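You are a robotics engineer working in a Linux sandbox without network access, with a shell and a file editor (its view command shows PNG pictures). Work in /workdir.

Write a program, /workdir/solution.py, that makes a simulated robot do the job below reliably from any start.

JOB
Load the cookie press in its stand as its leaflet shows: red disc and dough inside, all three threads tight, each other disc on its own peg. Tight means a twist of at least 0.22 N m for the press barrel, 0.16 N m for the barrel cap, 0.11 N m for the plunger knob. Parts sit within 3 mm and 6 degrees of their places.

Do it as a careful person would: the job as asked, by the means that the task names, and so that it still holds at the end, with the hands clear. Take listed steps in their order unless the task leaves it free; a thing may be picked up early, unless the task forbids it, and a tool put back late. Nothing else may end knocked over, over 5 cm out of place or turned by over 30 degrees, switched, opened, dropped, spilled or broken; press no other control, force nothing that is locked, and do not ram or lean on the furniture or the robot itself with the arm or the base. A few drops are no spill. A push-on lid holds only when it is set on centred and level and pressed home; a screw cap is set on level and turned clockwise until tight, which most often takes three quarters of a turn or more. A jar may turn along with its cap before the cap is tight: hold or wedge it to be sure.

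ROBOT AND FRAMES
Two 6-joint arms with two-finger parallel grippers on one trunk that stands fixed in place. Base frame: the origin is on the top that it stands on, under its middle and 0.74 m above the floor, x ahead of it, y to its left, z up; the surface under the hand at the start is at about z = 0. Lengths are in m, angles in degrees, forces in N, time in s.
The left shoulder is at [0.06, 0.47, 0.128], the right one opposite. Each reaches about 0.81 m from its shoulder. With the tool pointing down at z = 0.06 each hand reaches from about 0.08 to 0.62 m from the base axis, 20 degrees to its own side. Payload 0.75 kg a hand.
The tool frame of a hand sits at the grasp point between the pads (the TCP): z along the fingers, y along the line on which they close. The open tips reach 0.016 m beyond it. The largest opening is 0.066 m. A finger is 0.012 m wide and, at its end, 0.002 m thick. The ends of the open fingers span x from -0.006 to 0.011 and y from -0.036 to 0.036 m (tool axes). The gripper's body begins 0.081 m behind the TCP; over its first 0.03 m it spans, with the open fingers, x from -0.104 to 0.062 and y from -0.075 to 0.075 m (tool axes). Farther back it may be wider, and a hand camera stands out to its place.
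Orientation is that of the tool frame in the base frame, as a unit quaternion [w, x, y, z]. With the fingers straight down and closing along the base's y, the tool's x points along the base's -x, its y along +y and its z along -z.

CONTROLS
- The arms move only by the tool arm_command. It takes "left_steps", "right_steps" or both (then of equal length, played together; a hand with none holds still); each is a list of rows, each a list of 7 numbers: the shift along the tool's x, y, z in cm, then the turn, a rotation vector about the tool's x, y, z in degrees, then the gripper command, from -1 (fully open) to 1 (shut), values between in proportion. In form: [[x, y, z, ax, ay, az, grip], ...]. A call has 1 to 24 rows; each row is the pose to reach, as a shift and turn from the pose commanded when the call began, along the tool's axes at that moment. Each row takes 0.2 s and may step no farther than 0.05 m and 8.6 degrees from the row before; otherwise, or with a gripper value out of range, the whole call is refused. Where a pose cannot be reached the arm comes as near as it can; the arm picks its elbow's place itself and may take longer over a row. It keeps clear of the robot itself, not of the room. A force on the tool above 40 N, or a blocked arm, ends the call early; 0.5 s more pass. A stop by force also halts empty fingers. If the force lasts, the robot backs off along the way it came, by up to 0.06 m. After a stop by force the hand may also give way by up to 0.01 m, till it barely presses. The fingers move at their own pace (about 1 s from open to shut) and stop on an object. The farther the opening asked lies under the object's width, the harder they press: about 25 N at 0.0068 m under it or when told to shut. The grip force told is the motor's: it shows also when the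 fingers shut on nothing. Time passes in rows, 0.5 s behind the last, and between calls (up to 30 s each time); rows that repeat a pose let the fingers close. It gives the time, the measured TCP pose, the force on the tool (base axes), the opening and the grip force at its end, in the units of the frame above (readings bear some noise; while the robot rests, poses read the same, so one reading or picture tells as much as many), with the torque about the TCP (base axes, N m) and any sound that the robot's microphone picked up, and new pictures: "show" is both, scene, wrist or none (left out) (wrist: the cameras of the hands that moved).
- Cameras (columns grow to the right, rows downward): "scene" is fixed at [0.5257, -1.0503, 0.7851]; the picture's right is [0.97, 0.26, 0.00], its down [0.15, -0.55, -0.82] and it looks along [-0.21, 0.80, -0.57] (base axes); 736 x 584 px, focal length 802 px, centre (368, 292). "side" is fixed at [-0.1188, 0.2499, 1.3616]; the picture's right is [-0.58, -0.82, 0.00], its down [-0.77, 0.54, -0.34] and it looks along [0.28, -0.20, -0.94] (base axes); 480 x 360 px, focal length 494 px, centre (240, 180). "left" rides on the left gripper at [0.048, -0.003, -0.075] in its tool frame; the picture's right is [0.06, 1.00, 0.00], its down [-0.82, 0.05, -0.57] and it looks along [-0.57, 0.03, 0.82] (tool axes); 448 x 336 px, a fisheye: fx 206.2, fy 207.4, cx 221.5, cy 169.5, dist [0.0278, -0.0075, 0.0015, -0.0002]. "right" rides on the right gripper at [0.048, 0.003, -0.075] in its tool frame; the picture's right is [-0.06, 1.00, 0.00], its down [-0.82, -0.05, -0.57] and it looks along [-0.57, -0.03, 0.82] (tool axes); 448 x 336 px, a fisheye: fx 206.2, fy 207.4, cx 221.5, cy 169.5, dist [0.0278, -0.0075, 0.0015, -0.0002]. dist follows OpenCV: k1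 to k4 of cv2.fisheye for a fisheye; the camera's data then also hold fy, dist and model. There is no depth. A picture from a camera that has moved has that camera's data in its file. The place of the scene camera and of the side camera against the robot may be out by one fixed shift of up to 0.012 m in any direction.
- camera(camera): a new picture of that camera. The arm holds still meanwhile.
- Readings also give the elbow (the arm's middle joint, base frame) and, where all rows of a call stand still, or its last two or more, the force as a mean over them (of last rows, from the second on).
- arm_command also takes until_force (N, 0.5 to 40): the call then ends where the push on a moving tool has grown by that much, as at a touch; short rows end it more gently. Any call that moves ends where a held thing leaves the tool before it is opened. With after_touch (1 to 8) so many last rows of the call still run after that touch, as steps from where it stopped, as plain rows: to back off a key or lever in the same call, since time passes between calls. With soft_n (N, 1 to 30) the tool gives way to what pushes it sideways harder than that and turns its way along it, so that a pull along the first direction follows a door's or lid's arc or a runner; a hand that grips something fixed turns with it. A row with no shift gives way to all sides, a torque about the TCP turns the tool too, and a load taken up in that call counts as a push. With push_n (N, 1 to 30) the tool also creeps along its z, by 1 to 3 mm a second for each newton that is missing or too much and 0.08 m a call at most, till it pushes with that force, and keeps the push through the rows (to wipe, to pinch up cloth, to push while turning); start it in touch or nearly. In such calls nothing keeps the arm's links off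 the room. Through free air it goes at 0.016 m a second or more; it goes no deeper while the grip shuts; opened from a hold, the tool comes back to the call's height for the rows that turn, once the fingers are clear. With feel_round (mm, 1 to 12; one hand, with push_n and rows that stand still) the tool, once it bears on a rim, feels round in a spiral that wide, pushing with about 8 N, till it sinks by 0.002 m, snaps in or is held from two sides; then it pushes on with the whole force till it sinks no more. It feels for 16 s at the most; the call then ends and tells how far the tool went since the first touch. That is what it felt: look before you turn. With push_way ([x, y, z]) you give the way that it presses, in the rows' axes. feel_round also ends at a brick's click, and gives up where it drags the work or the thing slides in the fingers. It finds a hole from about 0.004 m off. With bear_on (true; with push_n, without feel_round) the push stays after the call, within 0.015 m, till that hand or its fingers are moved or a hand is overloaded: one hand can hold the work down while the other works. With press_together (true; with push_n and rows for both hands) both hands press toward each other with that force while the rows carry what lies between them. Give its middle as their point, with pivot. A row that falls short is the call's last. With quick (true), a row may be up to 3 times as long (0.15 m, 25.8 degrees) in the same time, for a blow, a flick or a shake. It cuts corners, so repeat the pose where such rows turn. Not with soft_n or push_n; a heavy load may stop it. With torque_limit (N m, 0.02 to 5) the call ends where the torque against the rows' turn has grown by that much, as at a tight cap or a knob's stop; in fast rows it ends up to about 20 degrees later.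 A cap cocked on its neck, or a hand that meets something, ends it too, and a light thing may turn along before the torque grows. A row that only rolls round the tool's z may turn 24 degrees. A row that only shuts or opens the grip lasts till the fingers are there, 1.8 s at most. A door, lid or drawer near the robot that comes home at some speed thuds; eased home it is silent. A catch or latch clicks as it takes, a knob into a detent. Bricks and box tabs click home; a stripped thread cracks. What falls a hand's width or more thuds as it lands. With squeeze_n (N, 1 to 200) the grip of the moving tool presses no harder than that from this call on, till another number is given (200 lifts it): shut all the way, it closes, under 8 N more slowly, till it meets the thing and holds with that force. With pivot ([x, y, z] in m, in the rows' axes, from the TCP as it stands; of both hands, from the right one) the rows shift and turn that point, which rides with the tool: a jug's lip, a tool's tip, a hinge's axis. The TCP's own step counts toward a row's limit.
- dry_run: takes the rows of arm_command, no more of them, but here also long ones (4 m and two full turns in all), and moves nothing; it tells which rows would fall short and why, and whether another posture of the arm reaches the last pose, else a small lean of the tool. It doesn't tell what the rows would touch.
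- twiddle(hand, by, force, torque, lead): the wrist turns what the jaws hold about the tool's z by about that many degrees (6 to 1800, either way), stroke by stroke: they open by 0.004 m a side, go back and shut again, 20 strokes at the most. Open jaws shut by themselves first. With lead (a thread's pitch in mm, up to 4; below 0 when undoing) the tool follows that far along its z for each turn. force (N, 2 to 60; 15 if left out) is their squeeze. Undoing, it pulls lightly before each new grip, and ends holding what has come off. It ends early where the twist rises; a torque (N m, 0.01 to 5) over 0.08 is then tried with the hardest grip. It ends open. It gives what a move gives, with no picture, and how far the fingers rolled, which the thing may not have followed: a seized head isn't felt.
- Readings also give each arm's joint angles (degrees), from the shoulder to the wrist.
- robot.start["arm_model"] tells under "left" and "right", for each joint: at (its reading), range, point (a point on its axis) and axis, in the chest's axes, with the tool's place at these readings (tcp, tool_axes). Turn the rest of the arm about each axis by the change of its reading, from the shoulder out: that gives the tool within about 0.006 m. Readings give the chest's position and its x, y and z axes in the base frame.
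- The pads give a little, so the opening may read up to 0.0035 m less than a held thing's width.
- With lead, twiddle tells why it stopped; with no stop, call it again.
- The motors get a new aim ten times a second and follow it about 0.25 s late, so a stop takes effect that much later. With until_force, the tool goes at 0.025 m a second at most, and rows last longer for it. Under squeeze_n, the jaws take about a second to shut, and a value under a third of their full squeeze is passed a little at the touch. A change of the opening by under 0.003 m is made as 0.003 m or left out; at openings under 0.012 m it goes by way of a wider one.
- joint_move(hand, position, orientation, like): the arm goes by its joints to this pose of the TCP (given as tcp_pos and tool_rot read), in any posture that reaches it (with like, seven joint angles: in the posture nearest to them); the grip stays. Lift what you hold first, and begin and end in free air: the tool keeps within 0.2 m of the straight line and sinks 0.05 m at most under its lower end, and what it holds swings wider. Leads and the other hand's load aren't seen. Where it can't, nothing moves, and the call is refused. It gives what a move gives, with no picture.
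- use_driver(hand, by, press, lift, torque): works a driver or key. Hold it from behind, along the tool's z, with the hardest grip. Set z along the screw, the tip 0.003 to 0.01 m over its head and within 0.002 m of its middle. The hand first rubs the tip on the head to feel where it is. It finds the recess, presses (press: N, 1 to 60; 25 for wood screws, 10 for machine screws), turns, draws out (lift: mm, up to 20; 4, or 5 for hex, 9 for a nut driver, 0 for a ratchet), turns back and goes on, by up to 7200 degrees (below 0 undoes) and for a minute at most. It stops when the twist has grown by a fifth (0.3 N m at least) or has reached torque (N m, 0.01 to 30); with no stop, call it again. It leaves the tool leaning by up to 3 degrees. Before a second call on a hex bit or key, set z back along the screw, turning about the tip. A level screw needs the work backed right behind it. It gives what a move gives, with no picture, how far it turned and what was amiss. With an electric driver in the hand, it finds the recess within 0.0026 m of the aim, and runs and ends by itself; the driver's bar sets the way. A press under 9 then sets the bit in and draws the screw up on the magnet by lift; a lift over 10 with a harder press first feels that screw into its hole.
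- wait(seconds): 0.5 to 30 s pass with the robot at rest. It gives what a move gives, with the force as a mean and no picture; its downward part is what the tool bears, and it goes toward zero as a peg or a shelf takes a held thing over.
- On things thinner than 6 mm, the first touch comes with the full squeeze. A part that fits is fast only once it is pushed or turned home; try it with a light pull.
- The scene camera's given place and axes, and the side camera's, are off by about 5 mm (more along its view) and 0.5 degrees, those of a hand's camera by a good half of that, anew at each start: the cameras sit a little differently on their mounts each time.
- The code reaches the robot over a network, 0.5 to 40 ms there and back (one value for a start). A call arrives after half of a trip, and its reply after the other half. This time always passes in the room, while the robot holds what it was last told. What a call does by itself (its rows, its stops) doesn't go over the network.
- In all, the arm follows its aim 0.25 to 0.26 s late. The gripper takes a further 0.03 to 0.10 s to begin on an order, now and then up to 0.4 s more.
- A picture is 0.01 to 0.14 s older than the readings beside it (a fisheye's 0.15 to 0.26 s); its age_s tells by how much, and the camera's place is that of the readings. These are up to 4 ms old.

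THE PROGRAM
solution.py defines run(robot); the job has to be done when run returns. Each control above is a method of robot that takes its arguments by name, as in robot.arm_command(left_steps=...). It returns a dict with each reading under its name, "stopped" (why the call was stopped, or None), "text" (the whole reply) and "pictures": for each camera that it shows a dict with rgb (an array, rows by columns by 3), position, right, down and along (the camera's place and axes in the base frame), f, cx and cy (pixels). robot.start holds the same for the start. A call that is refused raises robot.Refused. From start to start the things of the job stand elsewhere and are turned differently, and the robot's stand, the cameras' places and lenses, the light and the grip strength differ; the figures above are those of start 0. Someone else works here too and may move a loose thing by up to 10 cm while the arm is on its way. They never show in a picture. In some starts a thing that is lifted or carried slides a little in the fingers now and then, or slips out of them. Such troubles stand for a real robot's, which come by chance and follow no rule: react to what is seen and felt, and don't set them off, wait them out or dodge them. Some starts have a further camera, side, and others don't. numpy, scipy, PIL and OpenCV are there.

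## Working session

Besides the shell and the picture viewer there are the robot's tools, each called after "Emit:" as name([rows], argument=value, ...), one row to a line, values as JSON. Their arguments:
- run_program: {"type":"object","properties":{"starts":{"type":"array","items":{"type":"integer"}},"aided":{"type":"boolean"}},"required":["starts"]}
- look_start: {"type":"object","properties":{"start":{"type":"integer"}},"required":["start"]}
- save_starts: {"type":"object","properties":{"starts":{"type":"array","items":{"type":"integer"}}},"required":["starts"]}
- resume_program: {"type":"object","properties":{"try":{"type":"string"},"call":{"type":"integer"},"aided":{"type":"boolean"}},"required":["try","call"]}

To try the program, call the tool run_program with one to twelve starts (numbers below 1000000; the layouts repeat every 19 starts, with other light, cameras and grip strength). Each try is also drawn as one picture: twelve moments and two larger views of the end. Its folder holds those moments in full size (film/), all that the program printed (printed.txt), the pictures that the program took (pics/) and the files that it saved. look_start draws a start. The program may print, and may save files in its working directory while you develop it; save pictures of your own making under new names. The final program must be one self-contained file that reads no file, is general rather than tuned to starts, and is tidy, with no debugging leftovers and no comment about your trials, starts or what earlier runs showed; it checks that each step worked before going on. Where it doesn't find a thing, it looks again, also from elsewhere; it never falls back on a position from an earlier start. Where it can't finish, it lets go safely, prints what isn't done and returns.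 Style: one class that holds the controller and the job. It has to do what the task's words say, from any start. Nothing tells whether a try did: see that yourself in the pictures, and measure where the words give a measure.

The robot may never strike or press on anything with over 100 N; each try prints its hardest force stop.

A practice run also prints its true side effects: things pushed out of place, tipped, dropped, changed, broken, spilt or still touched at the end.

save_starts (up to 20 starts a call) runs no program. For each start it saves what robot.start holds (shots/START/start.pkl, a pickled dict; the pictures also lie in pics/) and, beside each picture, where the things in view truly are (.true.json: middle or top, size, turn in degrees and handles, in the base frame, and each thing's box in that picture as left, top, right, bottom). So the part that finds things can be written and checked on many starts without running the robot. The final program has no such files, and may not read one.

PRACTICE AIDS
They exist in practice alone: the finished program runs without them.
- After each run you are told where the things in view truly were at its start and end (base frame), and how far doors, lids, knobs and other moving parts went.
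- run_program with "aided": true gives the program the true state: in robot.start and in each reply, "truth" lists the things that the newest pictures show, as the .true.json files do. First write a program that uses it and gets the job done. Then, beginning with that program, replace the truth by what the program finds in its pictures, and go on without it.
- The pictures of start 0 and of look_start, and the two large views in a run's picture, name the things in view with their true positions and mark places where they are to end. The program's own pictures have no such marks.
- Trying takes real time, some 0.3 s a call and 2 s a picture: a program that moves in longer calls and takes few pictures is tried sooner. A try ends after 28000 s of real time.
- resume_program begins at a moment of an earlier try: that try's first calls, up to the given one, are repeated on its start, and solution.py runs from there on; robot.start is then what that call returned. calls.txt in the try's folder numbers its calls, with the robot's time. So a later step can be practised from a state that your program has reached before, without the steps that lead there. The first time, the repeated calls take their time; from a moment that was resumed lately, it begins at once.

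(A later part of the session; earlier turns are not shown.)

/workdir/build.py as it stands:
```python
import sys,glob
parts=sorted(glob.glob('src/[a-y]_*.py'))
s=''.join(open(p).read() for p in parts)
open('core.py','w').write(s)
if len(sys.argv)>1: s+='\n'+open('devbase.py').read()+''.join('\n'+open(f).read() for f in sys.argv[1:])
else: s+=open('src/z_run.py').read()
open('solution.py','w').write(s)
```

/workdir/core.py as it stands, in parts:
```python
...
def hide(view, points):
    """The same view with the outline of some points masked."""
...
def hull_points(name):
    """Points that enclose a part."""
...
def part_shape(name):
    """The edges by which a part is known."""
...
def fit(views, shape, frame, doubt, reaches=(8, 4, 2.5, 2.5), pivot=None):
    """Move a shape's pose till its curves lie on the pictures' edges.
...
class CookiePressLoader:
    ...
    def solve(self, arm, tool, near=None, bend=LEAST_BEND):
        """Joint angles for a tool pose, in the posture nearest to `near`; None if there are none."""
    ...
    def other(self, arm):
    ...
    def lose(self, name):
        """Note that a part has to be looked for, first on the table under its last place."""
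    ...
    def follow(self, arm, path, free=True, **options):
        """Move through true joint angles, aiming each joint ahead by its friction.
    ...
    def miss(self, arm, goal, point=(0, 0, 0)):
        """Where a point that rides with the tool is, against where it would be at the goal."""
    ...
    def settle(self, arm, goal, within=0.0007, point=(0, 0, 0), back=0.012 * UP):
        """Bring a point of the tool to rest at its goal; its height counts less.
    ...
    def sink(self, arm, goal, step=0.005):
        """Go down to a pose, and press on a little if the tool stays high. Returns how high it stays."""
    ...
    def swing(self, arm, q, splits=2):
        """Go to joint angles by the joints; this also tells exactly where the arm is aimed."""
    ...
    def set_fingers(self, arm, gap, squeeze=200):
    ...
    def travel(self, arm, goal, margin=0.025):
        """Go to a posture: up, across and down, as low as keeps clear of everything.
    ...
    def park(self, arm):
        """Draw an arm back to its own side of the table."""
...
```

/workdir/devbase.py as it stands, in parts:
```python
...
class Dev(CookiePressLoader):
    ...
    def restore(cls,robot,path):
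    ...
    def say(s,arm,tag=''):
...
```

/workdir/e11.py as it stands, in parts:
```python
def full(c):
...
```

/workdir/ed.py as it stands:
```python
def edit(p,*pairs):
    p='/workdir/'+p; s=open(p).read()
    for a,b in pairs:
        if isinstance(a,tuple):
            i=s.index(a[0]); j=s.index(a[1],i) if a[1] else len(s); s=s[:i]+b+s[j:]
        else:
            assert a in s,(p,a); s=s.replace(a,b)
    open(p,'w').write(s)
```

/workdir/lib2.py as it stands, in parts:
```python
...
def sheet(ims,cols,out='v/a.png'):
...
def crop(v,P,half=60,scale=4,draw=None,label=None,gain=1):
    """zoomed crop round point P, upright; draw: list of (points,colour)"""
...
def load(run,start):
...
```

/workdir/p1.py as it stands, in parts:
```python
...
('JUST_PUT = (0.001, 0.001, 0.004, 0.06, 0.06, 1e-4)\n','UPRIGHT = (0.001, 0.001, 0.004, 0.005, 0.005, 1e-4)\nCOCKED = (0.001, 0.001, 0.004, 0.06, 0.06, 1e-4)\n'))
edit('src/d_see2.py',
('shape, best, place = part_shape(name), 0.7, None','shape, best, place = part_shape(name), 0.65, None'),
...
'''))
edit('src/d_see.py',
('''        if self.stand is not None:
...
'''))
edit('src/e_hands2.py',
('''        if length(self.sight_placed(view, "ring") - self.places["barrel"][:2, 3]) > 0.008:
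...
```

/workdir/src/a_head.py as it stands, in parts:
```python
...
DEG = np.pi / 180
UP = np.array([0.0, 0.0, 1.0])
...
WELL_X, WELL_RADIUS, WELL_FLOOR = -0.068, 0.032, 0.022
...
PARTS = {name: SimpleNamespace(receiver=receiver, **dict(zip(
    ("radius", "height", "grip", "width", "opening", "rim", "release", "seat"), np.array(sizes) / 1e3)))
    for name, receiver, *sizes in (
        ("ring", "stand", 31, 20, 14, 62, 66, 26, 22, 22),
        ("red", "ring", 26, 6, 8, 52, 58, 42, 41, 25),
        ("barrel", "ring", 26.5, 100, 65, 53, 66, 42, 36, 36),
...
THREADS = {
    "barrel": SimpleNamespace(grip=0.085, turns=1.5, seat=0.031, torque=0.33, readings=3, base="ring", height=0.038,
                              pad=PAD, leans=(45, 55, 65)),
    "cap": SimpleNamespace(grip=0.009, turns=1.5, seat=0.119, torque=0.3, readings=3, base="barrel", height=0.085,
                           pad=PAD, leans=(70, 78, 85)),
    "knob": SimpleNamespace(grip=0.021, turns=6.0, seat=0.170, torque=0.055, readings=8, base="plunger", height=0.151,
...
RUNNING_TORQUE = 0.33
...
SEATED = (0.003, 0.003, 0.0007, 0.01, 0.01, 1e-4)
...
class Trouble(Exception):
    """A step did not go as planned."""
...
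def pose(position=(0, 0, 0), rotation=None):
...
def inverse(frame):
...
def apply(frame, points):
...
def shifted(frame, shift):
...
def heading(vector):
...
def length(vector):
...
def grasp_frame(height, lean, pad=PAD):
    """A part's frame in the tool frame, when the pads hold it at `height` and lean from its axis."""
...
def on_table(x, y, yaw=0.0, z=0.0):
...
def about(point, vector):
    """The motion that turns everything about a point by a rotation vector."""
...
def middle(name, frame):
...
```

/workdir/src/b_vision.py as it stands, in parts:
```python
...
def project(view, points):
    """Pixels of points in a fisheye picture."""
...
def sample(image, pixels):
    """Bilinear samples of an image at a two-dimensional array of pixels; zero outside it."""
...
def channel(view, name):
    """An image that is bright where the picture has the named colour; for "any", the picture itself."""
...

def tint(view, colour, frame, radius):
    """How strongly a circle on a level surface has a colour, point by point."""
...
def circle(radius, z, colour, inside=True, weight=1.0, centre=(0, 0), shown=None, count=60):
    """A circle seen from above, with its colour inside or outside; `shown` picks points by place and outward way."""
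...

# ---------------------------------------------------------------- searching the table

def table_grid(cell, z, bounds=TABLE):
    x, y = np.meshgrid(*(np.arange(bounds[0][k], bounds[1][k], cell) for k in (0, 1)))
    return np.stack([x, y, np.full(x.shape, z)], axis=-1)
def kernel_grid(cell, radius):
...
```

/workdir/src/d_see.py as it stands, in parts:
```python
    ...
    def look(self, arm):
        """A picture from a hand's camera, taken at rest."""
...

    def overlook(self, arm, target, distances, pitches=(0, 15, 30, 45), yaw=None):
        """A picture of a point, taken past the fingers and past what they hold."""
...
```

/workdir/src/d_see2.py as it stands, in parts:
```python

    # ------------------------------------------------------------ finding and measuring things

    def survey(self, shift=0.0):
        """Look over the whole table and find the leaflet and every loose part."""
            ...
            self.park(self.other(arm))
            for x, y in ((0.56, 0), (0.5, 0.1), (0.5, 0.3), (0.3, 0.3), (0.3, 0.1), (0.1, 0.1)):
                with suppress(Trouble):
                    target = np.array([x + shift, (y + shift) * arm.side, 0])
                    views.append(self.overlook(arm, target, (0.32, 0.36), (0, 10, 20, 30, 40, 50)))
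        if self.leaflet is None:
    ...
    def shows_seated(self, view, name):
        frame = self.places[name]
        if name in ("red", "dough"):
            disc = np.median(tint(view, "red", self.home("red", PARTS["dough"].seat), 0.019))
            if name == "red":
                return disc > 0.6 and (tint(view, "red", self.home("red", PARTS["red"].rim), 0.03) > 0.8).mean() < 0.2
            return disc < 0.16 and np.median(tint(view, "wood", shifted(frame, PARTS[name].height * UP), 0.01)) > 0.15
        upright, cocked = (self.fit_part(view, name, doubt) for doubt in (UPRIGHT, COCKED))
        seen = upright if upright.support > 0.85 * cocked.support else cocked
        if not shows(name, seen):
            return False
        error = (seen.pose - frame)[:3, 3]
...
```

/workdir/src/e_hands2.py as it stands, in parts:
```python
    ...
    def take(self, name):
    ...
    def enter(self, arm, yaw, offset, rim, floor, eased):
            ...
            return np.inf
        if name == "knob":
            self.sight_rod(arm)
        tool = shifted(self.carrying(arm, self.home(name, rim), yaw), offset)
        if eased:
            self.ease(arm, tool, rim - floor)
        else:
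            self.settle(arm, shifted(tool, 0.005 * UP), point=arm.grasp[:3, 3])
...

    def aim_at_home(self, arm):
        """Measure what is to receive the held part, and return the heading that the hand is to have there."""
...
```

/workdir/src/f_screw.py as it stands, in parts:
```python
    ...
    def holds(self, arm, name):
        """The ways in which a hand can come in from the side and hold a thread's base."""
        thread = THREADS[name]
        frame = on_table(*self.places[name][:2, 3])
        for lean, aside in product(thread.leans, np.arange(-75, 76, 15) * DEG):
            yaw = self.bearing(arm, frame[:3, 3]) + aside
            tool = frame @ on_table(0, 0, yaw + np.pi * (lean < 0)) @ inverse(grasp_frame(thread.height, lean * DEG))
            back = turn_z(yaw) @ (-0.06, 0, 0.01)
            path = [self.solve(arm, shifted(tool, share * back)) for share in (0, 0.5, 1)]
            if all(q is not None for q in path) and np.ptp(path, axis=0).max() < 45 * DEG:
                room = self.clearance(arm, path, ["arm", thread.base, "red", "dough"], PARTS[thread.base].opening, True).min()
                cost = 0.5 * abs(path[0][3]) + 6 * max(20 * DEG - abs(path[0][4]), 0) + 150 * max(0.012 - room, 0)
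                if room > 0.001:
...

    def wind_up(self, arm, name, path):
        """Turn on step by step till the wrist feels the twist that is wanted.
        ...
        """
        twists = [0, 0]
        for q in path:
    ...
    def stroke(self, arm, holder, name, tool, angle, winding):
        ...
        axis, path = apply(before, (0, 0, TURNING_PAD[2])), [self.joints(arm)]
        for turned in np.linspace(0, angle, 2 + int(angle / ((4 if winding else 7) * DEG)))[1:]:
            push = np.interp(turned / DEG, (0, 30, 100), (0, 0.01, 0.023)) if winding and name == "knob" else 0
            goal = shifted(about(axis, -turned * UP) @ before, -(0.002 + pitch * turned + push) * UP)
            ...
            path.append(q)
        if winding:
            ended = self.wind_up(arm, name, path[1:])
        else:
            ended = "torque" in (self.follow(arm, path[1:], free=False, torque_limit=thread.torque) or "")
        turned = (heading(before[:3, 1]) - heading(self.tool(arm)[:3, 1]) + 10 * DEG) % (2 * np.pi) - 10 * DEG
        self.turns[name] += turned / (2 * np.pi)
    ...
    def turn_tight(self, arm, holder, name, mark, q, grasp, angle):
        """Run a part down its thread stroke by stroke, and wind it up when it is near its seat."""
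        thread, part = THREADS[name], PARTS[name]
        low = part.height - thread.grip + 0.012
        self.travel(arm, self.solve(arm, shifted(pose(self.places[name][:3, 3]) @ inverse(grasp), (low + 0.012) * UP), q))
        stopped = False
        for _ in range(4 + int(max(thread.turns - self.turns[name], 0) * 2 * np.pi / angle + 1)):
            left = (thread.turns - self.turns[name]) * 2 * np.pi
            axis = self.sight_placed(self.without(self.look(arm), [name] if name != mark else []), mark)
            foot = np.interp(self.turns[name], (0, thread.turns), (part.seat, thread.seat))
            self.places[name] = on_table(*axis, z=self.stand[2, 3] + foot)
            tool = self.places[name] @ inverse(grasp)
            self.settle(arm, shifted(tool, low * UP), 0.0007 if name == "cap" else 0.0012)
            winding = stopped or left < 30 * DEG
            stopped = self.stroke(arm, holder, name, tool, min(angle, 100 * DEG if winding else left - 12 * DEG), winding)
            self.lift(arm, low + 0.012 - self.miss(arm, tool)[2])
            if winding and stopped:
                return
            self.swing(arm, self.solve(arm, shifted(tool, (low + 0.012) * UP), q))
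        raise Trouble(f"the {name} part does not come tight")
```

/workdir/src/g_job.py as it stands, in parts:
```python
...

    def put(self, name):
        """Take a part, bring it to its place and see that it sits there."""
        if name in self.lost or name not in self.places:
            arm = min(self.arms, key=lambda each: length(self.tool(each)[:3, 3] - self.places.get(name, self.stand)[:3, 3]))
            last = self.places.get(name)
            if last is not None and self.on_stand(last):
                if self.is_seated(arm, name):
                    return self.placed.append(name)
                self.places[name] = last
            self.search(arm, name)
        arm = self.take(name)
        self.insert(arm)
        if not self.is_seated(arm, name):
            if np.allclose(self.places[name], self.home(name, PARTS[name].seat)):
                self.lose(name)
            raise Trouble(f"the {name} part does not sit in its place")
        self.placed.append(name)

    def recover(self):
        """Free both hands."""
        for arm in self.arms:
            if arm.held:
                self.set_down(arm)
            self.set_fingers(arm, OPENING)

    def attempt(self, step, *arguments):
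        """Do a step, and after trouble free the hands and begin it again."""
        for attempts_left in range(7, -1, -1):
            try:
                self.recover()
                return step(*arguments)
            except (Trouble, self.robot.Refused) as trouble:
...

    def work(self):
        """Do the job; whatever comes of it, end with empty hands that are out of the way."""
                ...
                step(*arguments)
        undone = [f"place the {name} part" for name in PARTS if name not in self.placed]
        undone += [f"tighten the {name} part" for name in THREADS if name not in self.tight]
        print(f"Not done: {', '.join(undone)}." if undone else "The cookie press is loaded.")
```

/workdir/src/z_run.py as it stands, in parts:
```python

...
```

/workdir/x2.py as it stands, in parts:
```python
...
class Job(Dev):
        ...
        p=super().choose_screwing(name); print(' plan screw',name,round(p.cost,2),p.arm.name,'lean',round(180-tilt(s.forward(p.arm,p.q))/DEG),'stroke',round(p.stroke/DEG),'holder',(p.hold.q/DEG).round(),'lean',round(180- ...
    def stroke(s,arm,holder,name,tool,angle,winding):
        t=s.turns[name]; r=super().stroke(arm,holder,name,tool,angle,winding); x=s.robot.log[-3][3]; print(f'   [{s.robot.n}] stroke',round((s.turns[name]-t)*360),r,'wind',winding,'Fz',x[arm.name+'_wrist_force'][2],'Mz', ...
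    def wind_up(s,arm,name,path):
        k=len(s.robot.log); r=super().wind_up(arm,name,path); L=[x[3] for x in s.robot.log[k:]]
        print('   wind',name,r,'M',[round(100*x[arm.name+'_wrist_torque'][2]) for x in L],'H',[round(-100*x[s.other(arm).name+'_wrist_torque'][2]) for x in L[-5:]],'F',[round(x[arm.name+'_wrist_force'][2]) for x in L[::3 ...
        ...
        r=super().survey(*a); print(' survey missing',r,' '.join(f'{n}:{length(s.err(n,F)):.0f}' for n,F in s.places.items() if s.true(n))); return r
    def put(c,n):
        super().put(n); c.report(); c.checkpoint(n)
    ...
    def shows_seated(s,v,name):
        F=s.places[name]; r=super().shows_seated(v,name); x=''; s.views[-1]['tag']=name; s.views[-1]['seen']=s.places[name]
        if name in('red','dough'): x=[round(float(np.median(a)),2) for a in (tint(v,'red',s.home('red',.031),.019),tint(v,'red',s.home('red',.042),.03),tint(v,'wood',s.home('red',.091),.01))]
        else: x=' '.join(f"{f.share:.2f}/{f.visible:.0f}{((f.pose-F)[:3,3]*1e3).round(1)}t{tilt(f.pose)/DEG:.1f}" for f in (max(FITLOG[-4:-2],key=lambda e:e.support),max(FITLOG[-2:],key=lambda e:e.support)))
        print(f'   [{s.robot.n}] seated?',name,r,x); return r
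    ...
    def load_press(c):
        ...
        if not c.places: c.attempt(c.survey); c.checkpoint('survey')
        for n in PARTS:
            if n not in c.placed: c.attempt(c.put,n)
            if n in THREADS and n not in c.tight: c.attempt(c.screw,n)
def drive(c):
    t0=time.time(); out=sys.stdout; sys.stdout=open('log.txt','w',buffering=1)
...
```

View /workdir/v/a.png

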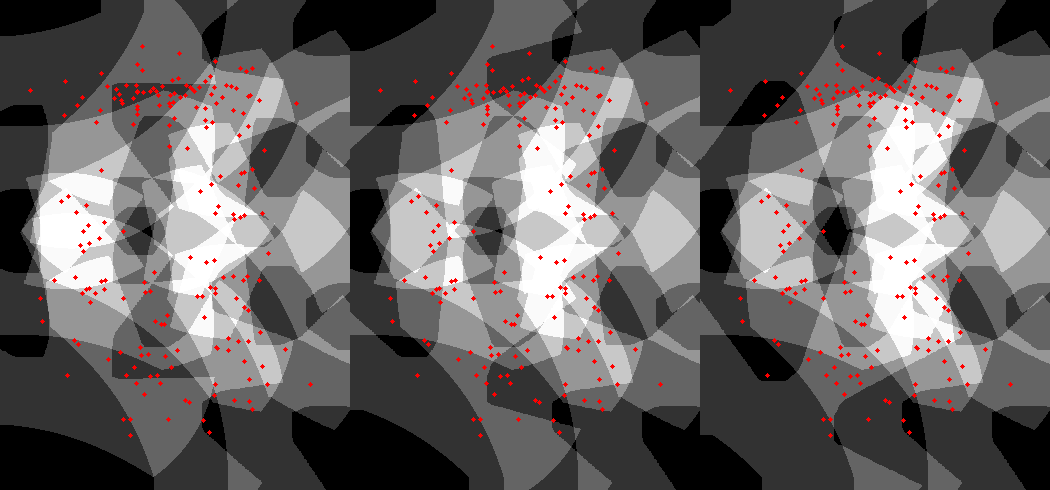

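```bash
cd /workdir && python3 - <<'EOF'
from ed import edit
edit('src/d_see.py',('pitches=(0, 15, 30, 45), yaw=None','pitches=(0, 15, 30, 45, -20), yaw=None'))
edit('src/d_see2.py',
 ('(0.3, 0.1), (0.1, 0.1)):','(0.3, 0.1), (0.1, 0.1), (0.1, 0.28)):'),
 ('(0, 10, 20, 30, 40, 50)))','(0, 10, 20, 30, 40, 50, -20, -30)))'),
 (('        if name in ("red", "dough"):','        upright, cocked ='),'''        if name == "red":
            return disc_lies_flat(view, frame)
        if name == "dough":
            disc, top = (apply(frame, circle(radius, z, None, count=24).points)[None]
                         for radius, z in ((0.019, 0), (0.01, PARTS[name].height)))
            return np.median(tint(view, "red", disc)) < 0.16 and np.median(tint(view, "wood", top)) > 0.15
'''))
edit('src/b_vision.py',
 (('def tint(','\n\n# ------'),'''def tint(view, colour, points):
    """How strongly the picture has a colour at a two-dimensional array of points."""
    pixels = project(view, points)
    return sample(channel(view, colour), pixels) / (sample(channel(view, "light"), pixels) + 10)
'''),
 ('''

# ---------------------------------------------------------------- searching the table
''','''

def disc_lies_flat(view, frame):
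    """Whether the red disc lies at its pose in the ring: seen aslant, the star of a raised disc is off its middle."""
    part = PARTS["red"]
    x, y = kernel_grid(0.001, 0.019)
    face, eye = np.stack([x, y, np.full(x.shape, part.height / 2)], axis=-1), apply(inverse(frame), view.pose[:3, 3])
    at_rim = face + (eye - face) * (part.rim - part.seat - face[..., 2:]) / (eye[2] - face[..., 2:])
    shown = (np.hypot(x, y) < 0.019) & (length(at_rim[..., :2]) < 0.025)
    red = tint(view, "red", apply(frame, face))
    star = shown & (red < 0.35 * np.median(red[shown]))
    return np.median(red[shown]) > 0.6 and star.any() and length(face[star].mean(0)[:2]) < 0.0055


# ---------------------------------------------------------------- searching the table
'''))
edit('src/e_hands2.py',
 ('''        if name == "knob":
            self.sight_rod(arm)
        tool = shifted(''','''        if name == "knob":
            self.sight_rod(arm)
        if name == "red":
            with suppress(Trouble):
                self.sight_placed(self.without(arm.view, [name]), "ring")
        tool = shifted('''),
 ('''    def aim_at_home(self, arm):''','''    def level_disc(self):
        """Free the red disc if an edge has stayed on the ring's rim: from three sides, nudge it in and pat it down."""
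        frame = self.home("red", PARTS["red"].rim - 0.0025)
        plan = self.choose_grasp("red", frame)
        if np.isinf(plan.cost):
            raise Trouble("no hand can get at the red part")
        arm = plan.arm
        self.park(self.other(arm))
        for spin in (0, 60, -60):
            tool = about(frame[:3, 3], spin * DEG * UP) @ plan.tool
            q = self.solve(arm, shifted(tool, 0.03 * UP))
            if q is not None:
                self.set_fingers(arm, 0.058)
                self.travel(arm, q)
                self.settle(arm, shifted(tool, 0.01 * UP))
                self.sink(arm, tool)
                self.set_fingers(arm, 0.04)
                self.sink(arm, shifted(tool, -0.007 * UP))
                self.lift(arm, 0.035)
        return arm

    def aim_at_home(self, arm):'''))
edit('src/f_screw.py',
 ('inverse(grasp_frame(thread.height, lean * DEG))','inverse(grasp_frame(thread.height, lean * DEG, thread.pad))'),
 (('        twists = [0, 0]','    def stroke('),'''        thread = THREADS[name]
        twists = [0] * thread.readings
        for q in path:
            self.follow(arm, [q], free=False)
            twists.append(self.reply[arm.name + "_wrist_torque"][2])
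            if np.mean(twists[-thread.readings:]) > (RUNNING_TORQUE if pushing else thread.torque):
                return True
        return False

'''),
 ('def wind_up(self, arm, name, path):','def wind_up(self, arm, name, path, pushing):'),
 (('    def stroke(','        thread = THREADS[name]\n        pitch'),'''    def stroke(self, arm, holder, name, tool, angle, manner):
        """Grip a part and turn it clockwise: "run" it down briskly, "wind" it up, or "push" on it while winding.

        Returns whether the twist ended the stroke.
        """
'''),
 ('(4 if winding else 7)','(7 if manner == "run" else 4)'),
 ('if winding and name == "knob" else 0','if manner == "push" else 0'),
 (('        if winding:\n','        turned = (heading'),'''        if manner == "run":
            ended = "torque" in (self.follow(arm, path[1:], free=False, torque_limit=RUNNING_TORQUE) or "")
        else:
            ended = self.wind_up(arm, name, path[1:], manner == "push")
'''),
 (('        """Run a part down its thread',None),'''        """Run a part down its thread stroke by stroke, and wind it up when it is near its seat.

        The plunger's thin rod slips in the holding hand before the knob is tight, so the knob gets
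        two more strokes with a growing push: then the dough holds the plunger's head as well.
        """
        thread, part = THREADS[name], PARTS[name]
        low = part.height - thread.grip + 0.012
        self.travel(arm, self.solve(arm, shifted(pose(self.places[name][:3, 3]) @ inverse(grasp), (low + 0.012) * UP), q))
        manners = ["run", "wind"] + ["push"] * 2 * (name == "knob")
        for _ in range(3 + len(manners) + int(max(thread.turns - self.turns[name], 0) * 2 * np.pi / angle)):
            left = (thread.turns - self.turns[name]) * 2 * np.pi
            if manners[0] == "run" and left < 30 * DEG:
                del manners[0]
            axis = self.sight_placed(self.without(self.look(arm), [name] if name != mark else []), mark)
            foot = np.interp(self.turns[name], (0, thread.turns), (part.seat, thread.seat))
            self.places[name] = on_table(*axis, z=self.stand[2, 3] + foot)
            tool = self.places[name] @ inverse(grasp)
            self.settle(arm, shifted(tool, low * UP), 0.0007 if name == "cap" else 0.0012)
            wanted = left - 12 * DEG if manners[0] == "run" else 100 * DEG
            if self.stroke(arm, holder, name, tool, min(angle, wanted), manners[0]) or manners[0] == "push":
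                del manners[0]
            self.lift(arm, low + 0.012 - self.miss(arm, tool)[2])
            if not manners:
                return
            self.swing(arm, self.solve(arm, shifted(tool, (low + 0.012) * UP), q))
        raise Trouble(f"the {name} part does not come tight")
'''))
edit('src/g_job.py',
 (('    def put(','    def recover'),'''    def put(self, name):
        """Take a part, bring it to its place and see that it sits there."""
        if name in self.lost or name not in self.places:
            arm = min(self.arms, key=lambda each: length(self.tool(each)[:3, 3] - self.places.get(name, self.stand)[:3, 3]))
            last = self.places.get(name)
            if last is not None and self.on_stand(last):
                if self.sits(arm, name):
                    return self.placed.append(name)
                self.places[name] = last
            self.search(arm, name)
        arm = self.take(name)
        self.insert(arm)
        if not self.sits(arm, name):
            self.reject(name)
        self.placed.append(name)

    def sits(self, arm, name):
        """Whether a part sits in its place. The red disc may have cocked the ring, or may need help."""
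        if name == "red" and not self.is_seated(arm, "ring"):
            self.placed.remove("ring")
            self.lose(name)
            self.reject("ring")
        return self.is_seated(arm, name) or name == "red" and self.is_seated(self.level_disc(), name)

    def reject(self, name):
        """A part has to be put in again, and looked for first unless it was seen beside its seat."""
        if np.allclose(self.places[name], self.home(name, PARTS[name].seat)):
            self.lose(name)
        raise Trouble(f"the {name} part does not sit in its place")

'''),
 (('    def attempt(','    def work('),'''    def attempt(self, step):
        """Do a step, and after trouble free the hands and begin it again."""
        for attempts_left in range(7, -1, -1):
            try:
                self.recover()
                return step()
            except (Trouble, self.robot.Refused) as trouble:
                if not attempts_left:
                    raise
                print(f"Trying again: {trouble}.")

    def steps_left(self):
        """What the leaflet still asks for, in its order."""
        return [(verb, name) for name in PARTS for verb, done in (("put", self.placed), ("screw", self.tight))
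                if name not in done and (verb == "put" or name in THREADS)]

    def advance(self):
        verb, name = self.steps_left()[0]
        (self.put if verb == "put" else self.screw)(name)

    def load_press(self):
        self.attempt(self.calibrate)
        self.attempt(self.survey)
        for _ in range(2 * len(PARTS)):
            if self.steps_left():
                self.attempt(self.advance)

'''),
 (('        undone = [','        print(f"Not done'),'''        undone = [f"{verb} the {name} part" for verb, name in self.steps_left()]
'''))
edit('x2.py',
 ('angle,winding):','angle,winding):'),
 ('def wind_up(s,arm,name,path):','def wind_up(s,arm,name,path,p):'),('super().wind_up(arm,name,path)','super().wind_up(arm,name,path,p)'),
 (("        if name in('red','dough'): x=","        else: x="),"        if name in('red','dough'): x=s.rel(name)\n"),
 (("        for n in PARTS:\n            if n not in c.placed","def drive"),"""        for _ in range(20):
            if c.steps_left(): c.attempt(c.advance)
    def level_disc(s):
        s.report('ring','red'); print('Trying level_disc'); r=super().level_disc(); s.report('ring','red'); return r
"""))
EOF
cat > e12.py <<'EOF'
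def run(robot):
    c=Job.restore(robot,'/workdir/runs/055_start8/ck_red.pkl'); c.placed.remove('red')
    lift=c.lift
    def l(arm,r):
        c.say(arm,'before lift'); lift(arm,r); c.report('ring','red')
    c.lift=l
    try: print(c.sits(c.arms[1],'red'))
    except Exception: traceback.print_exc(file=sys.stdout)
    c.dump()
EOF
python3 build.py x2.py e12.py && python3 -c "import solution" && tail -3 runs/055_start8/calls.txt | cut -c1-100; sed -n 231,235p runs/055_start8/calls.txt | cut -c1-100
```

```text
745 807.0 s arm_command
746 808.9 s joint_move
747 808.9 s camera
231 291.5 s wait
232 291.5 s camera
233 291.6 s camera
234 293.0 s arm_command
235 294.5 s arm_command
```

Emit:
resume_program(try="055_start8", call=233, aided=true)

```text
start 8: the program ran to its end; ended at 298 s after 9 calls; force stops 0; side effects: none; picture: runs/061_start8/film.png
truly, at the start (base frame, m): press stand middle [0.392, -0.106, 0.028], turned 175.0 degrees; nose ring middle [0.457, 0.223, 0.01], turned -145.0 degrees; blue disc middle [0.205, -0.253, 0.016], turned -87.0 degrees; red disc middle [0.279, -0.249, 0.016], turned -87.0 degrees; green disc middle [0.353, -0.245, 0.016], turned -87.0 degrees; yellow disc middle [0.427, -0.24, 0.016], turned -87.0 degrees; chilled dough log middle [0.282, 0.306, 0.034], turned -88.0 degrees; press plunger middle [0.341, 0.054, 0.045], turned -178.0 degrees; press barrel middle [0.207, 0.002, 0.026], turned 57.0 degrees; barrel cap middle [0.355, 0.133, 0.009], turned -100.0 degrees; plunger knob middle [0.132, 0.119, 0.016], turned -107.0 degrees; ribbed drainer middle [0.316, -0.247, 0.007], turned -87.0 degrees; white saucer middle [0.282, 0.306, 0.007], turned -88.0 degrees; press leaflet middle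 [0.634, 0.02, 0.133], turned -90.0 degrees; cake pillar middle [0.357, -0.53, 0.05], turned -90.0 degrees; sugar bee middle [0.305, -0.53, 0.038], turned 0.0 degrees
truly, at the end (base frame, m): press stand middle [0.393, -0.107, 0.028], turned 174.0 degrees; nose ring middle [0.461, -0.114, 0.032], turned 58.0 degrees; blue disc middle [0.205, -0.253, 0.016], turned -87.0 degrees; red disc middle [0.46, -0.112, 0.037], turned -71.0 degrees; green disc middle [0.353, -0.245, 0.016], turned -87.0 degrees; yellow disc middle [0.427, -0.24, 0.016], turned -87.0 degrees; chilled dough log middle [0.282, 0.306, 0.034], turned -88.0 degrees; press plunger middle [0.341, 0.054, 0.045], turned -178.0 degrees; press barrel middle [0.207, 0.002, 0.026], turned 57.0 degrees; barrel cap middle [0.355, 0.133, 0.009], turned -100.0 degrees; plunger knob middle [0.132, 0.119, 0.016], turned -107.0 degrees; ribbed drainer middle [0.316, -0.247, 0.007], turned -87.0 degrees; press leaflet middle [0.634, 0.02, 0.133], turned -90.0 degrees; white saucer middle [0.282, 0.306, 0.007], turned -88.0 degrees; cake pillar middle [0.357, -0.53, 0.05], turned -90.0 degrees; sugar bee middle [0.305, -0.53, 0.038], turned 0.0 degrees
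   [236] stand True 0.89/82 err [-3.4  0.6  1.2] 0.6
   [236] seated? ring True 0.60/154[-1.1 -0.9  0.7]t0.1 0.63/154[-1.2 -0.4  0.8]t1.2
   [239] stand True 0.91/74 err [-3.3  0.6  0.5] 0.6
   [239] seated? red False red [ 0.8 -2. ] z22 t24 y-71
   [242] stand True 0.97/72 err [-3.8  1.3 -0.1] 0.6
   [242] seated? red True red [ 0.8 -2. ] z22 t24 y-71
True
```

```bash
cd /workdir && cat > t55.py <<'EOF'
from lib2 import *
H,S=pickle.load(open('/tmp/red2.pkl','rb'))
for v in load(61,8)['views']: v.id=('61',v.n); S.append(v)
ims=[]
def meas(view,frame):
    part = PARTS["red"]
    x, y = kernel_grid(0.001, 0.019)
    face, eye = np.stack([x, y, np.full(x.shape, part.height / 2)], axis=-1), apply(inverse(frame), view.pose[:3, 3])
    at_rim = face + (eye - face) * (part.rim - part.seat - face[..., 2:]) / (eye[2] - face[..., 2:])
    shown = (np.hypot(x, y) < 0.019) & (length(at_rim[..., :2]) < 0.025)
    red = tint(view, "red", apply(frame, face))
    star = shown & (red < 0.35 * np.median(red[shown]))
    o=face[star].mean(0)[:2]; e=eye[:2]/length(eye[:2])
    return np.median(red[shown]).round(2),star.sum(),(o*1e3).round(1),round(o@e*1e3,1),round(np.arctan2(length(eye[:2]),eye[2])/DEG),apply(frame,face[star])
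for v in S:
    st=fit([hide(v,apply(v.places['ring'],hull_points('ring')))],stand_shape,on_table(*v.stand[:2,3],heading(v.stand[:,0])),(0.01,0.01,0.001,0.003,0.003,0.05)).pose
    F=on_table(*st[:2,3],heading(st[:,0]),st[2,3])@on_table(WELL_X,0,z=.022); F=on_table(*F[:2,3],z=F[2,3])
    r=max((fit([v],part_shape('ring'),F,SEATED,re) for re in((5,2.5,2.5),(14,8,4,2.5,2.5))),key=lambda e:e.support)
    m=meas(v,shifted(F,.003*UP)); m2=meas(v,shifted(r.pose,.003*UP)); print(v.id,*m[:-1],'|',*m2[2:4],v.truth['red disc']['tilt'])
    ims.append(crop(v,F[:3,3]+.01*UP,45,3,[(apply(F,circle(.0272,.02,None).points),(0,255,0))],label=v.id))
sheet(ims,5)
EOF
python3 t55.py
```

```text
47.0.197 1.18 130 [ 0. -1.] 0.9 46 | [1.7 1.7] -2.3 0
54.7.205 1.15 135 [-0.1 -1.3] 1.1 44 | [1.1 0.6] -1.1 0
54.9.356 1.25 133 [ 0.3 -3. ] 2.4 46 | [1.6 0.1] -0.9 0
55.11.210 1.23 141 [ 0.2 -0.9] 0.7 44 | [0.6 2.2] -2.2 0
55.16.203 1.16 173 [-2.4  2.3] -1.6 31 | [0.5 0.7] -0.8 9
55.6.206 0.7 152 [6.8 8. ] -10.3 47 | [6.8 9.7] -11.7 24
55.8.232 1.2 74 [5.5 7.1] -8.8 44 | [6.2 7.7] -9.7 24
('61', 236) 1.2 86 [5.4 7.6] -9.1 43 | [6.2 8.1] -10.0 24
('61', 239) 1.2 72 [5.6 7.2] -9.0 45 | [6.4 8. ] -10.1 24
('61', 242) 1.04 1 [ 5. -1.] -5.1 44 | [nan nan] nan 24/workdir/t55.py:13: RuntimeWarning: Mean of empty slice.
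  o=face[star].mean(0)[:2]; e=eye[:2]/length(eye[:2])
numpy/_core/_methods.py:136: RuntimeWarning: invalid value encountered in divide
  ret = um.true_divide(
```

View /workdir/v/a.png

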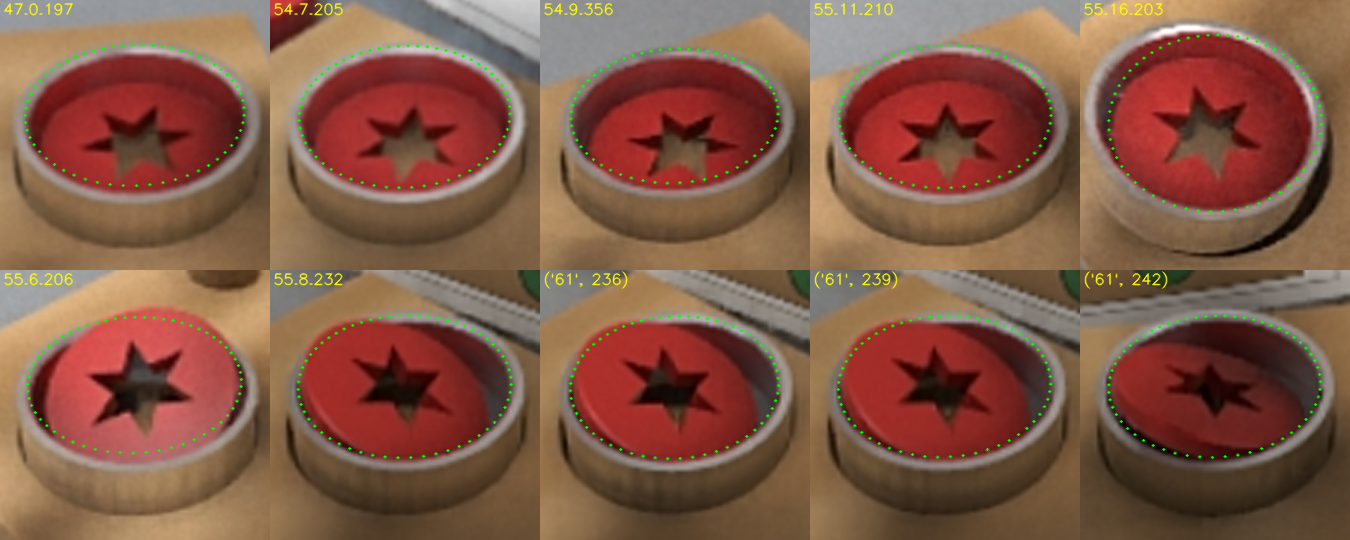

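```bash
cd /workdir && python3 - <<'EOF'
from ed import edit
edit('src/b_vision.py',('star.any() and','star.sum() > 70 and'),('the star of a raised disc is off its middle','the star of a raised disc is small or off its middle'),
 ('"""Whether the red disc lies at its pose in the ring: seen aslant, the star of a raised disc is small or off its middle."""','"""Whether the red disc lies at its pose in the ring: seen aslant, a raised disc\'s star is small or off centre."""'))
EOF
python3 build.py x2.py e12.py
```

```text
(no output)
```

Emit:
resume_program(try="055_start8", call=233, aided=true)

```text
start 8: the program ran to its end; ended at 352 s after 54 calls; force stops 0; side effects: none; picture: runs/062_start8/film.png
truly, at the start (base frame, m): press stand middle [0.392, -0.106, 0.028], turned 175.0 degrees; nose ring middle [0.457, 0.223, 0.01], turned -145.0 degrees; blue disc middle [0.205, -0.253, 0.016], turned -87.0 degrees; red disc middle [0.279, -0.249, 0.016], turned -87.0 degrees; green disc middle [0.353, -0.245, 0.016], turned -87.0 degrees; yellow disc middle [0.427, -0.24, 0.016], turned -87.0 degrees; chilled dough log middle [0.282, 0.306, 0.034], turned -88.0 degrees; press plunger middle [0.341, 0.054, 0.045], turned -178.0 degrees; press barrel middle [0.207, 0.002, 0.026], turned 57.0 degrees; barrel cap middle [0.355, 0.133, 0.009], turned -100.0 degrees; plunger knob middle [0.132, 0.119, 0.016], turned -107.0 degrees; ribbed drainer middle [0.316, -0.247, 0.007], turned -87.0 degrees; white saucer middle [0.282, 0.306, 0.007], turned -88.0 degrees; press leaflet middle [0.634, 0.02, 0.133], turned -90.0 degrees; cake pillar middle [0.357, -0.53, 0.05], turned -90.0 degrees; sugar bee middle [0.305, -0.53, 0.038], turned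 0.0 degrees
truly, at the end (base frame, m): press stand middle [0.395, -0.109, 0.028], turned 174.0 degrees; nose ring middle [0.463, -0.117, 0.032], turned 59.0 degrees; blue disc middle [0.205, -0.253, 0.016], turned -87.0 degrees; red disc middle [0.462, -0.115, 0.037], turned -74.0 degrees; green disc middle [0.353, -0.245, 0.016], turned -87.0 degrees; yellow disc middle [0.427, -0.24, 0.016], turned -87.0 degrees; chilled dough log middle [0.282, 0.306, 0.034], turned -88.0 degrees; press plunger middle [0.341, 0.054, 0.045], turned -178.0 degrees; press barrel middle [0.207, 0.002, 0.026], turned 57.0 degrees; barrel cap middle [0.355, 0.133, 0.009], turned -100.0 degrees; plunger knob middle [0.132, 0.119, 0.016], turned -107.0 degrees; ribbed drainer middle [0.316, -0.247, 0.007], turned -87.0 degrees; press leaflet middle [0.634, 0.02, 0.133], turned -90.0 degrees; white saucer middle [0.282, 0.306, 0.007], turned -88.0 degrees; cake pillar middle [0.357, -0.53, 0.05], turned -90.0 degrees; sugar bee middle [0.305, -0.53, 0.038], turned 0.0 degrees
   [236] stand True 0.88/82 err [-3.3  0.4  0.9] 0.6
   [236] seated? ring True 0.62/154[-1.2 -0.9  0.7]t0.1 0.62/154[-1.3 -0.6  0.8]t0.9
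   [239] stand True 0.92/72 err [-3.3  0.5  0.5] 0.6
   [239] seated? red False red [ 0.8 -2. ] z22 t24 y-71
   [242] stand True 0.97/73 err [-3.9  0.9 -0.2] 0.6
   [242] seated? red False red [ 0.8 -2. ] z22 t24 y-71
  TRUTH ring [-0.4 -0.1] z22 t0 y58 | red [ 0.8 -2. ] z22 t24 y-71
Trying level_disc
before lift [256] t=316.4 tcp [ 456.9 -104.    56.7] z-axis [0.7 0.9] F [-3.2, -1.1, 16.6] M [0.04, 0.52, 0.05] gap 40.1 gf 0.7 stop None
  TRUTH ring [-0.4 -0.1] z22 t0 y59 | red [ 0.8 -2. ] z22 t23 y-74
before lift [267] t=329.8 tcp [ 456.5 -107.2   56.1] z-axis [0.6 0.6] F [-3.6, -3.2, 14.2] M [-0.08, 0.3, 0.02] gap 40.4 gf 1.5 stop None
  TRUTH ring [-0.4 -0.1] z22 t0 y58 | red [ 0.9 -3. ] z24 t22 y-75
before lift [278] t=344.2 tcp [ 460.2 -107.4   56.6] z-axis [0.4 1.3] F [-1.3, 0.3, 16.5] M [0.23, 0.06, 0.06] gap 39.6 gf 0.0 stop None
  TRUTH ring [-0.5  0.8] z22 t0 y59 | red [ 0.7 -1. ] z24 t21 y-74
  TRUTH ring [-0.5  0.8] z22 t0 y59 | red [ 0.7 -1. ] z24 t21 y-74
   [284] stand True 0.86/82 err [-3.3  0.4  0.9] -0.1
   [284] seated? red False red [ 0.7 -1. ] z24 t21 y-74
   [287] stand True 0.96/68 err [-4.   1.1 -0. ] -0.1
   [287] seated? red False red [ 0.7 -1. ] z24 t21 y-74
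False
```

```bash
cd /workdir && cat > e12.py <<'EOF'
def run(robot):
    c=Job.restore(robot,'/workdir/runs/055_start8/ck_red.pkl'); c.placed.remove('red')
    sf=c.set_fingers
    def f(arm,g,*a):
        if g<.05: c.look(arm); c.say(arm,'rim')
        r=sf(arm,g,*a)
        if g<.05: c.look(arm); c.say(arm,'shut'); c.report('ring','red')
        return r
    c.set_fingers=f
    try: c.is_seated(c.arms[1],'ring'); c.level_disc()
    except Exception: traceback.print_exc(file=sys.stdout)
    c.dump()
EOF
python3 build.py x2.py e12.py
```

```text
(no output)
```

Emit:
resume_program(try="055_start8", call=233, aided=true)

```text
start 8: the program ran to its end; ended at 341 s after 50 calls; force stops 0; side effects: none; picture: runs/063_start8/film.png
truly, at the start (base frame, m): press stand middle [0.392, -0.106, 0.028], turned 175.0 degrees; nose ring middle [0.457, 0.223, 0.01], turned -145.0 degrees; blue disc middle [0.205, -0.253, 0.016], turned -87.0 degrees; red disc middle [0.279, -0.249, 0.016], turned -87.0 degrees; green disc middle [0.353, -0.245, 0.016], turned -87.0 degrees; yellow disc middle [0.427, -0.24, 0.016], turned -87.0 degrees; chilled dough log middle [0.282, 0.306, 0.034], turned -88.0 degrees; press plunger middle [0.341, 0.054, 0.045], turned -178.0 degrees; press barrel middle [0.207, 0.002, 0.026], turned 57.0 degrees; barrel cap middle [0.355, 0.133, 0.009], turned -100.0 degrees; plunger knob middle [0.132, 0.119, 0.016], turned -107.0 degrees; ribbed drainer middle [0.316, -0.247, 0.007], turned -87.0 degrees; white saucer middle [0.282, 0.306, 0.007], turned -88.0 degrees; press leaflet middle [0.634, 0.02, 0.133], turned -90.0 degrees; cake pillar middle [0.357, -0.53, 0.05], turned -90.0 degrees; sugar bee middle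 [0.305, -0.53, 0.038], turned 0.0 degrees
truly, at the end (base frame, m): press stand middle [0.395, -0.112, 0.028], turned 173.0 degrees; nose ring middle [0.462, -0.12, 0.032], turned 59.0 degrees; blue disc middle [0.205, -0.253, 0.016], turned -87.0 degrees; red disc middle [0.461, -0.118, 0.036], turned -73.0 degrees; green disc middle [0.353, -0.245, 0.016], turned -87.0 degrees; yellow disc middle [0.427, -0.24, 0.016], turned -87.0 degrees; chilled dough log middle [0.282, 0.306, 0.034], turned -88.0 degrees; press plunger middle [0.341, 0.054, 0.045], turned -178.0 degrees; press barrel middle [0.207, 0.002, 0.026], turned 57.0 degrees; barrel cap middle [0.355, 0.133, 0.009], turned -100.0 degrees; plunger knob middle [0.132, 0.119, 0.016], turned -107.0 degrees; press leaflet middle [0.634, 0.02, 0.133], turned -90.0 degrees; ribbed drainer middle [0.316, -0.247, 0.007], turned -87.0 degrees; white saucer middle [0.282, 0.306, 0.007], turned -88.0 degrees; cake pillar middle [0.357, -0.53, 0.05], turned -90.0 degrees; sugar bee middle [0.305, -0.53, 0.038], turned 0.0 degrees
   [236] stand True 0.88/82 err [-3.3  0.4  0.9] 0.6
   [236] seated? ring True 0.62/154[-1.2 -0.9  0.7]t0.1 0.62/154[-1.3 -0.6  0.8]t0.9
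  TRUTH ring [-0.4 -0.1] z22 t0 y58 | red [ 0.8 -2. ] z22 t24 y-71
Trying level_disc
rim [243] t=300.6 tcp [ 460.9 -110.6   57.9] z-axis [-0.2  0.4] F [0.8, 0.3, 1.8] M [-0.07, 0.03, 0.0] gap 57.8 gf 0.1 stop None
shut [246] t=303.3 tcp [ 456.7 -106.5   57. ] z-axis [-0.5  0.5] F [-1.1, 0.9, 0.7] M [-0.01, 0.08, 0.02] gap 40.1 gf 0.9 stop None
  TRUTH ring [-0.5  0.8] z22 t0 y59 | red [ 0.7 -1. ] z22 t23 y-73
rim [258] t=316.2 tcp [ 456.  -109.4   58. ] z-axis [0.  0.2] F [0.3, -0.1, 0.7] M [-0.07, 0.03, 0.0] gap 57.8 gf 0.2 stop None
shut [261] t=318.8 tcp [ 456.  -109.7   57.4] z-axis [-0.   0.1] F [-0.9, -1.1, 0.6] M [0.02, -0.06, 0.01] gap 39.7 gf 0.1 stop None
  TRUTH ring [0.5 1. ] z22 t0 y59 | red [ 1.7 -0.9] z22 t26 y-71
rim [273] t=332.4 tcp [ 460.2 -114.4   57.1] z-axis [-0.2 -0.5] F [-1.3, -1.4, 3.6] M [0.12, 0.01, 0.01] gap 57.6 gf 0.0 stop None
shut [276] t=335.0 tcp [ 460.3 -112.5   57.2] z-axis [ 0.  -0.2] F [1.3, 1.2, 4.8] M [0.1, -0.01, 0.02] gap 39.6 gf 0.1 stop None
  TRUTH ring [1.4 0.9] z22 t0 y59 | red [ 2.6 -1. ] z22 t26 y-73
  TRUTH ring [ 0.5 -0.2] z22 t0 y59 | red [ 1.8 -2.1] z22 t26 y-73
```

```bash
cd /workdir && python3 - <<'EOF'
from lib2 import *
V=load(63,8)['views'][1:]
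sheet([crop(V[k],V[k].places['ring'][:3,3]+.02*UP,70,3,label=V[k].n) for k in(0,2,4,1,3,5)],3)
EOF
```

```text
(no output)
```

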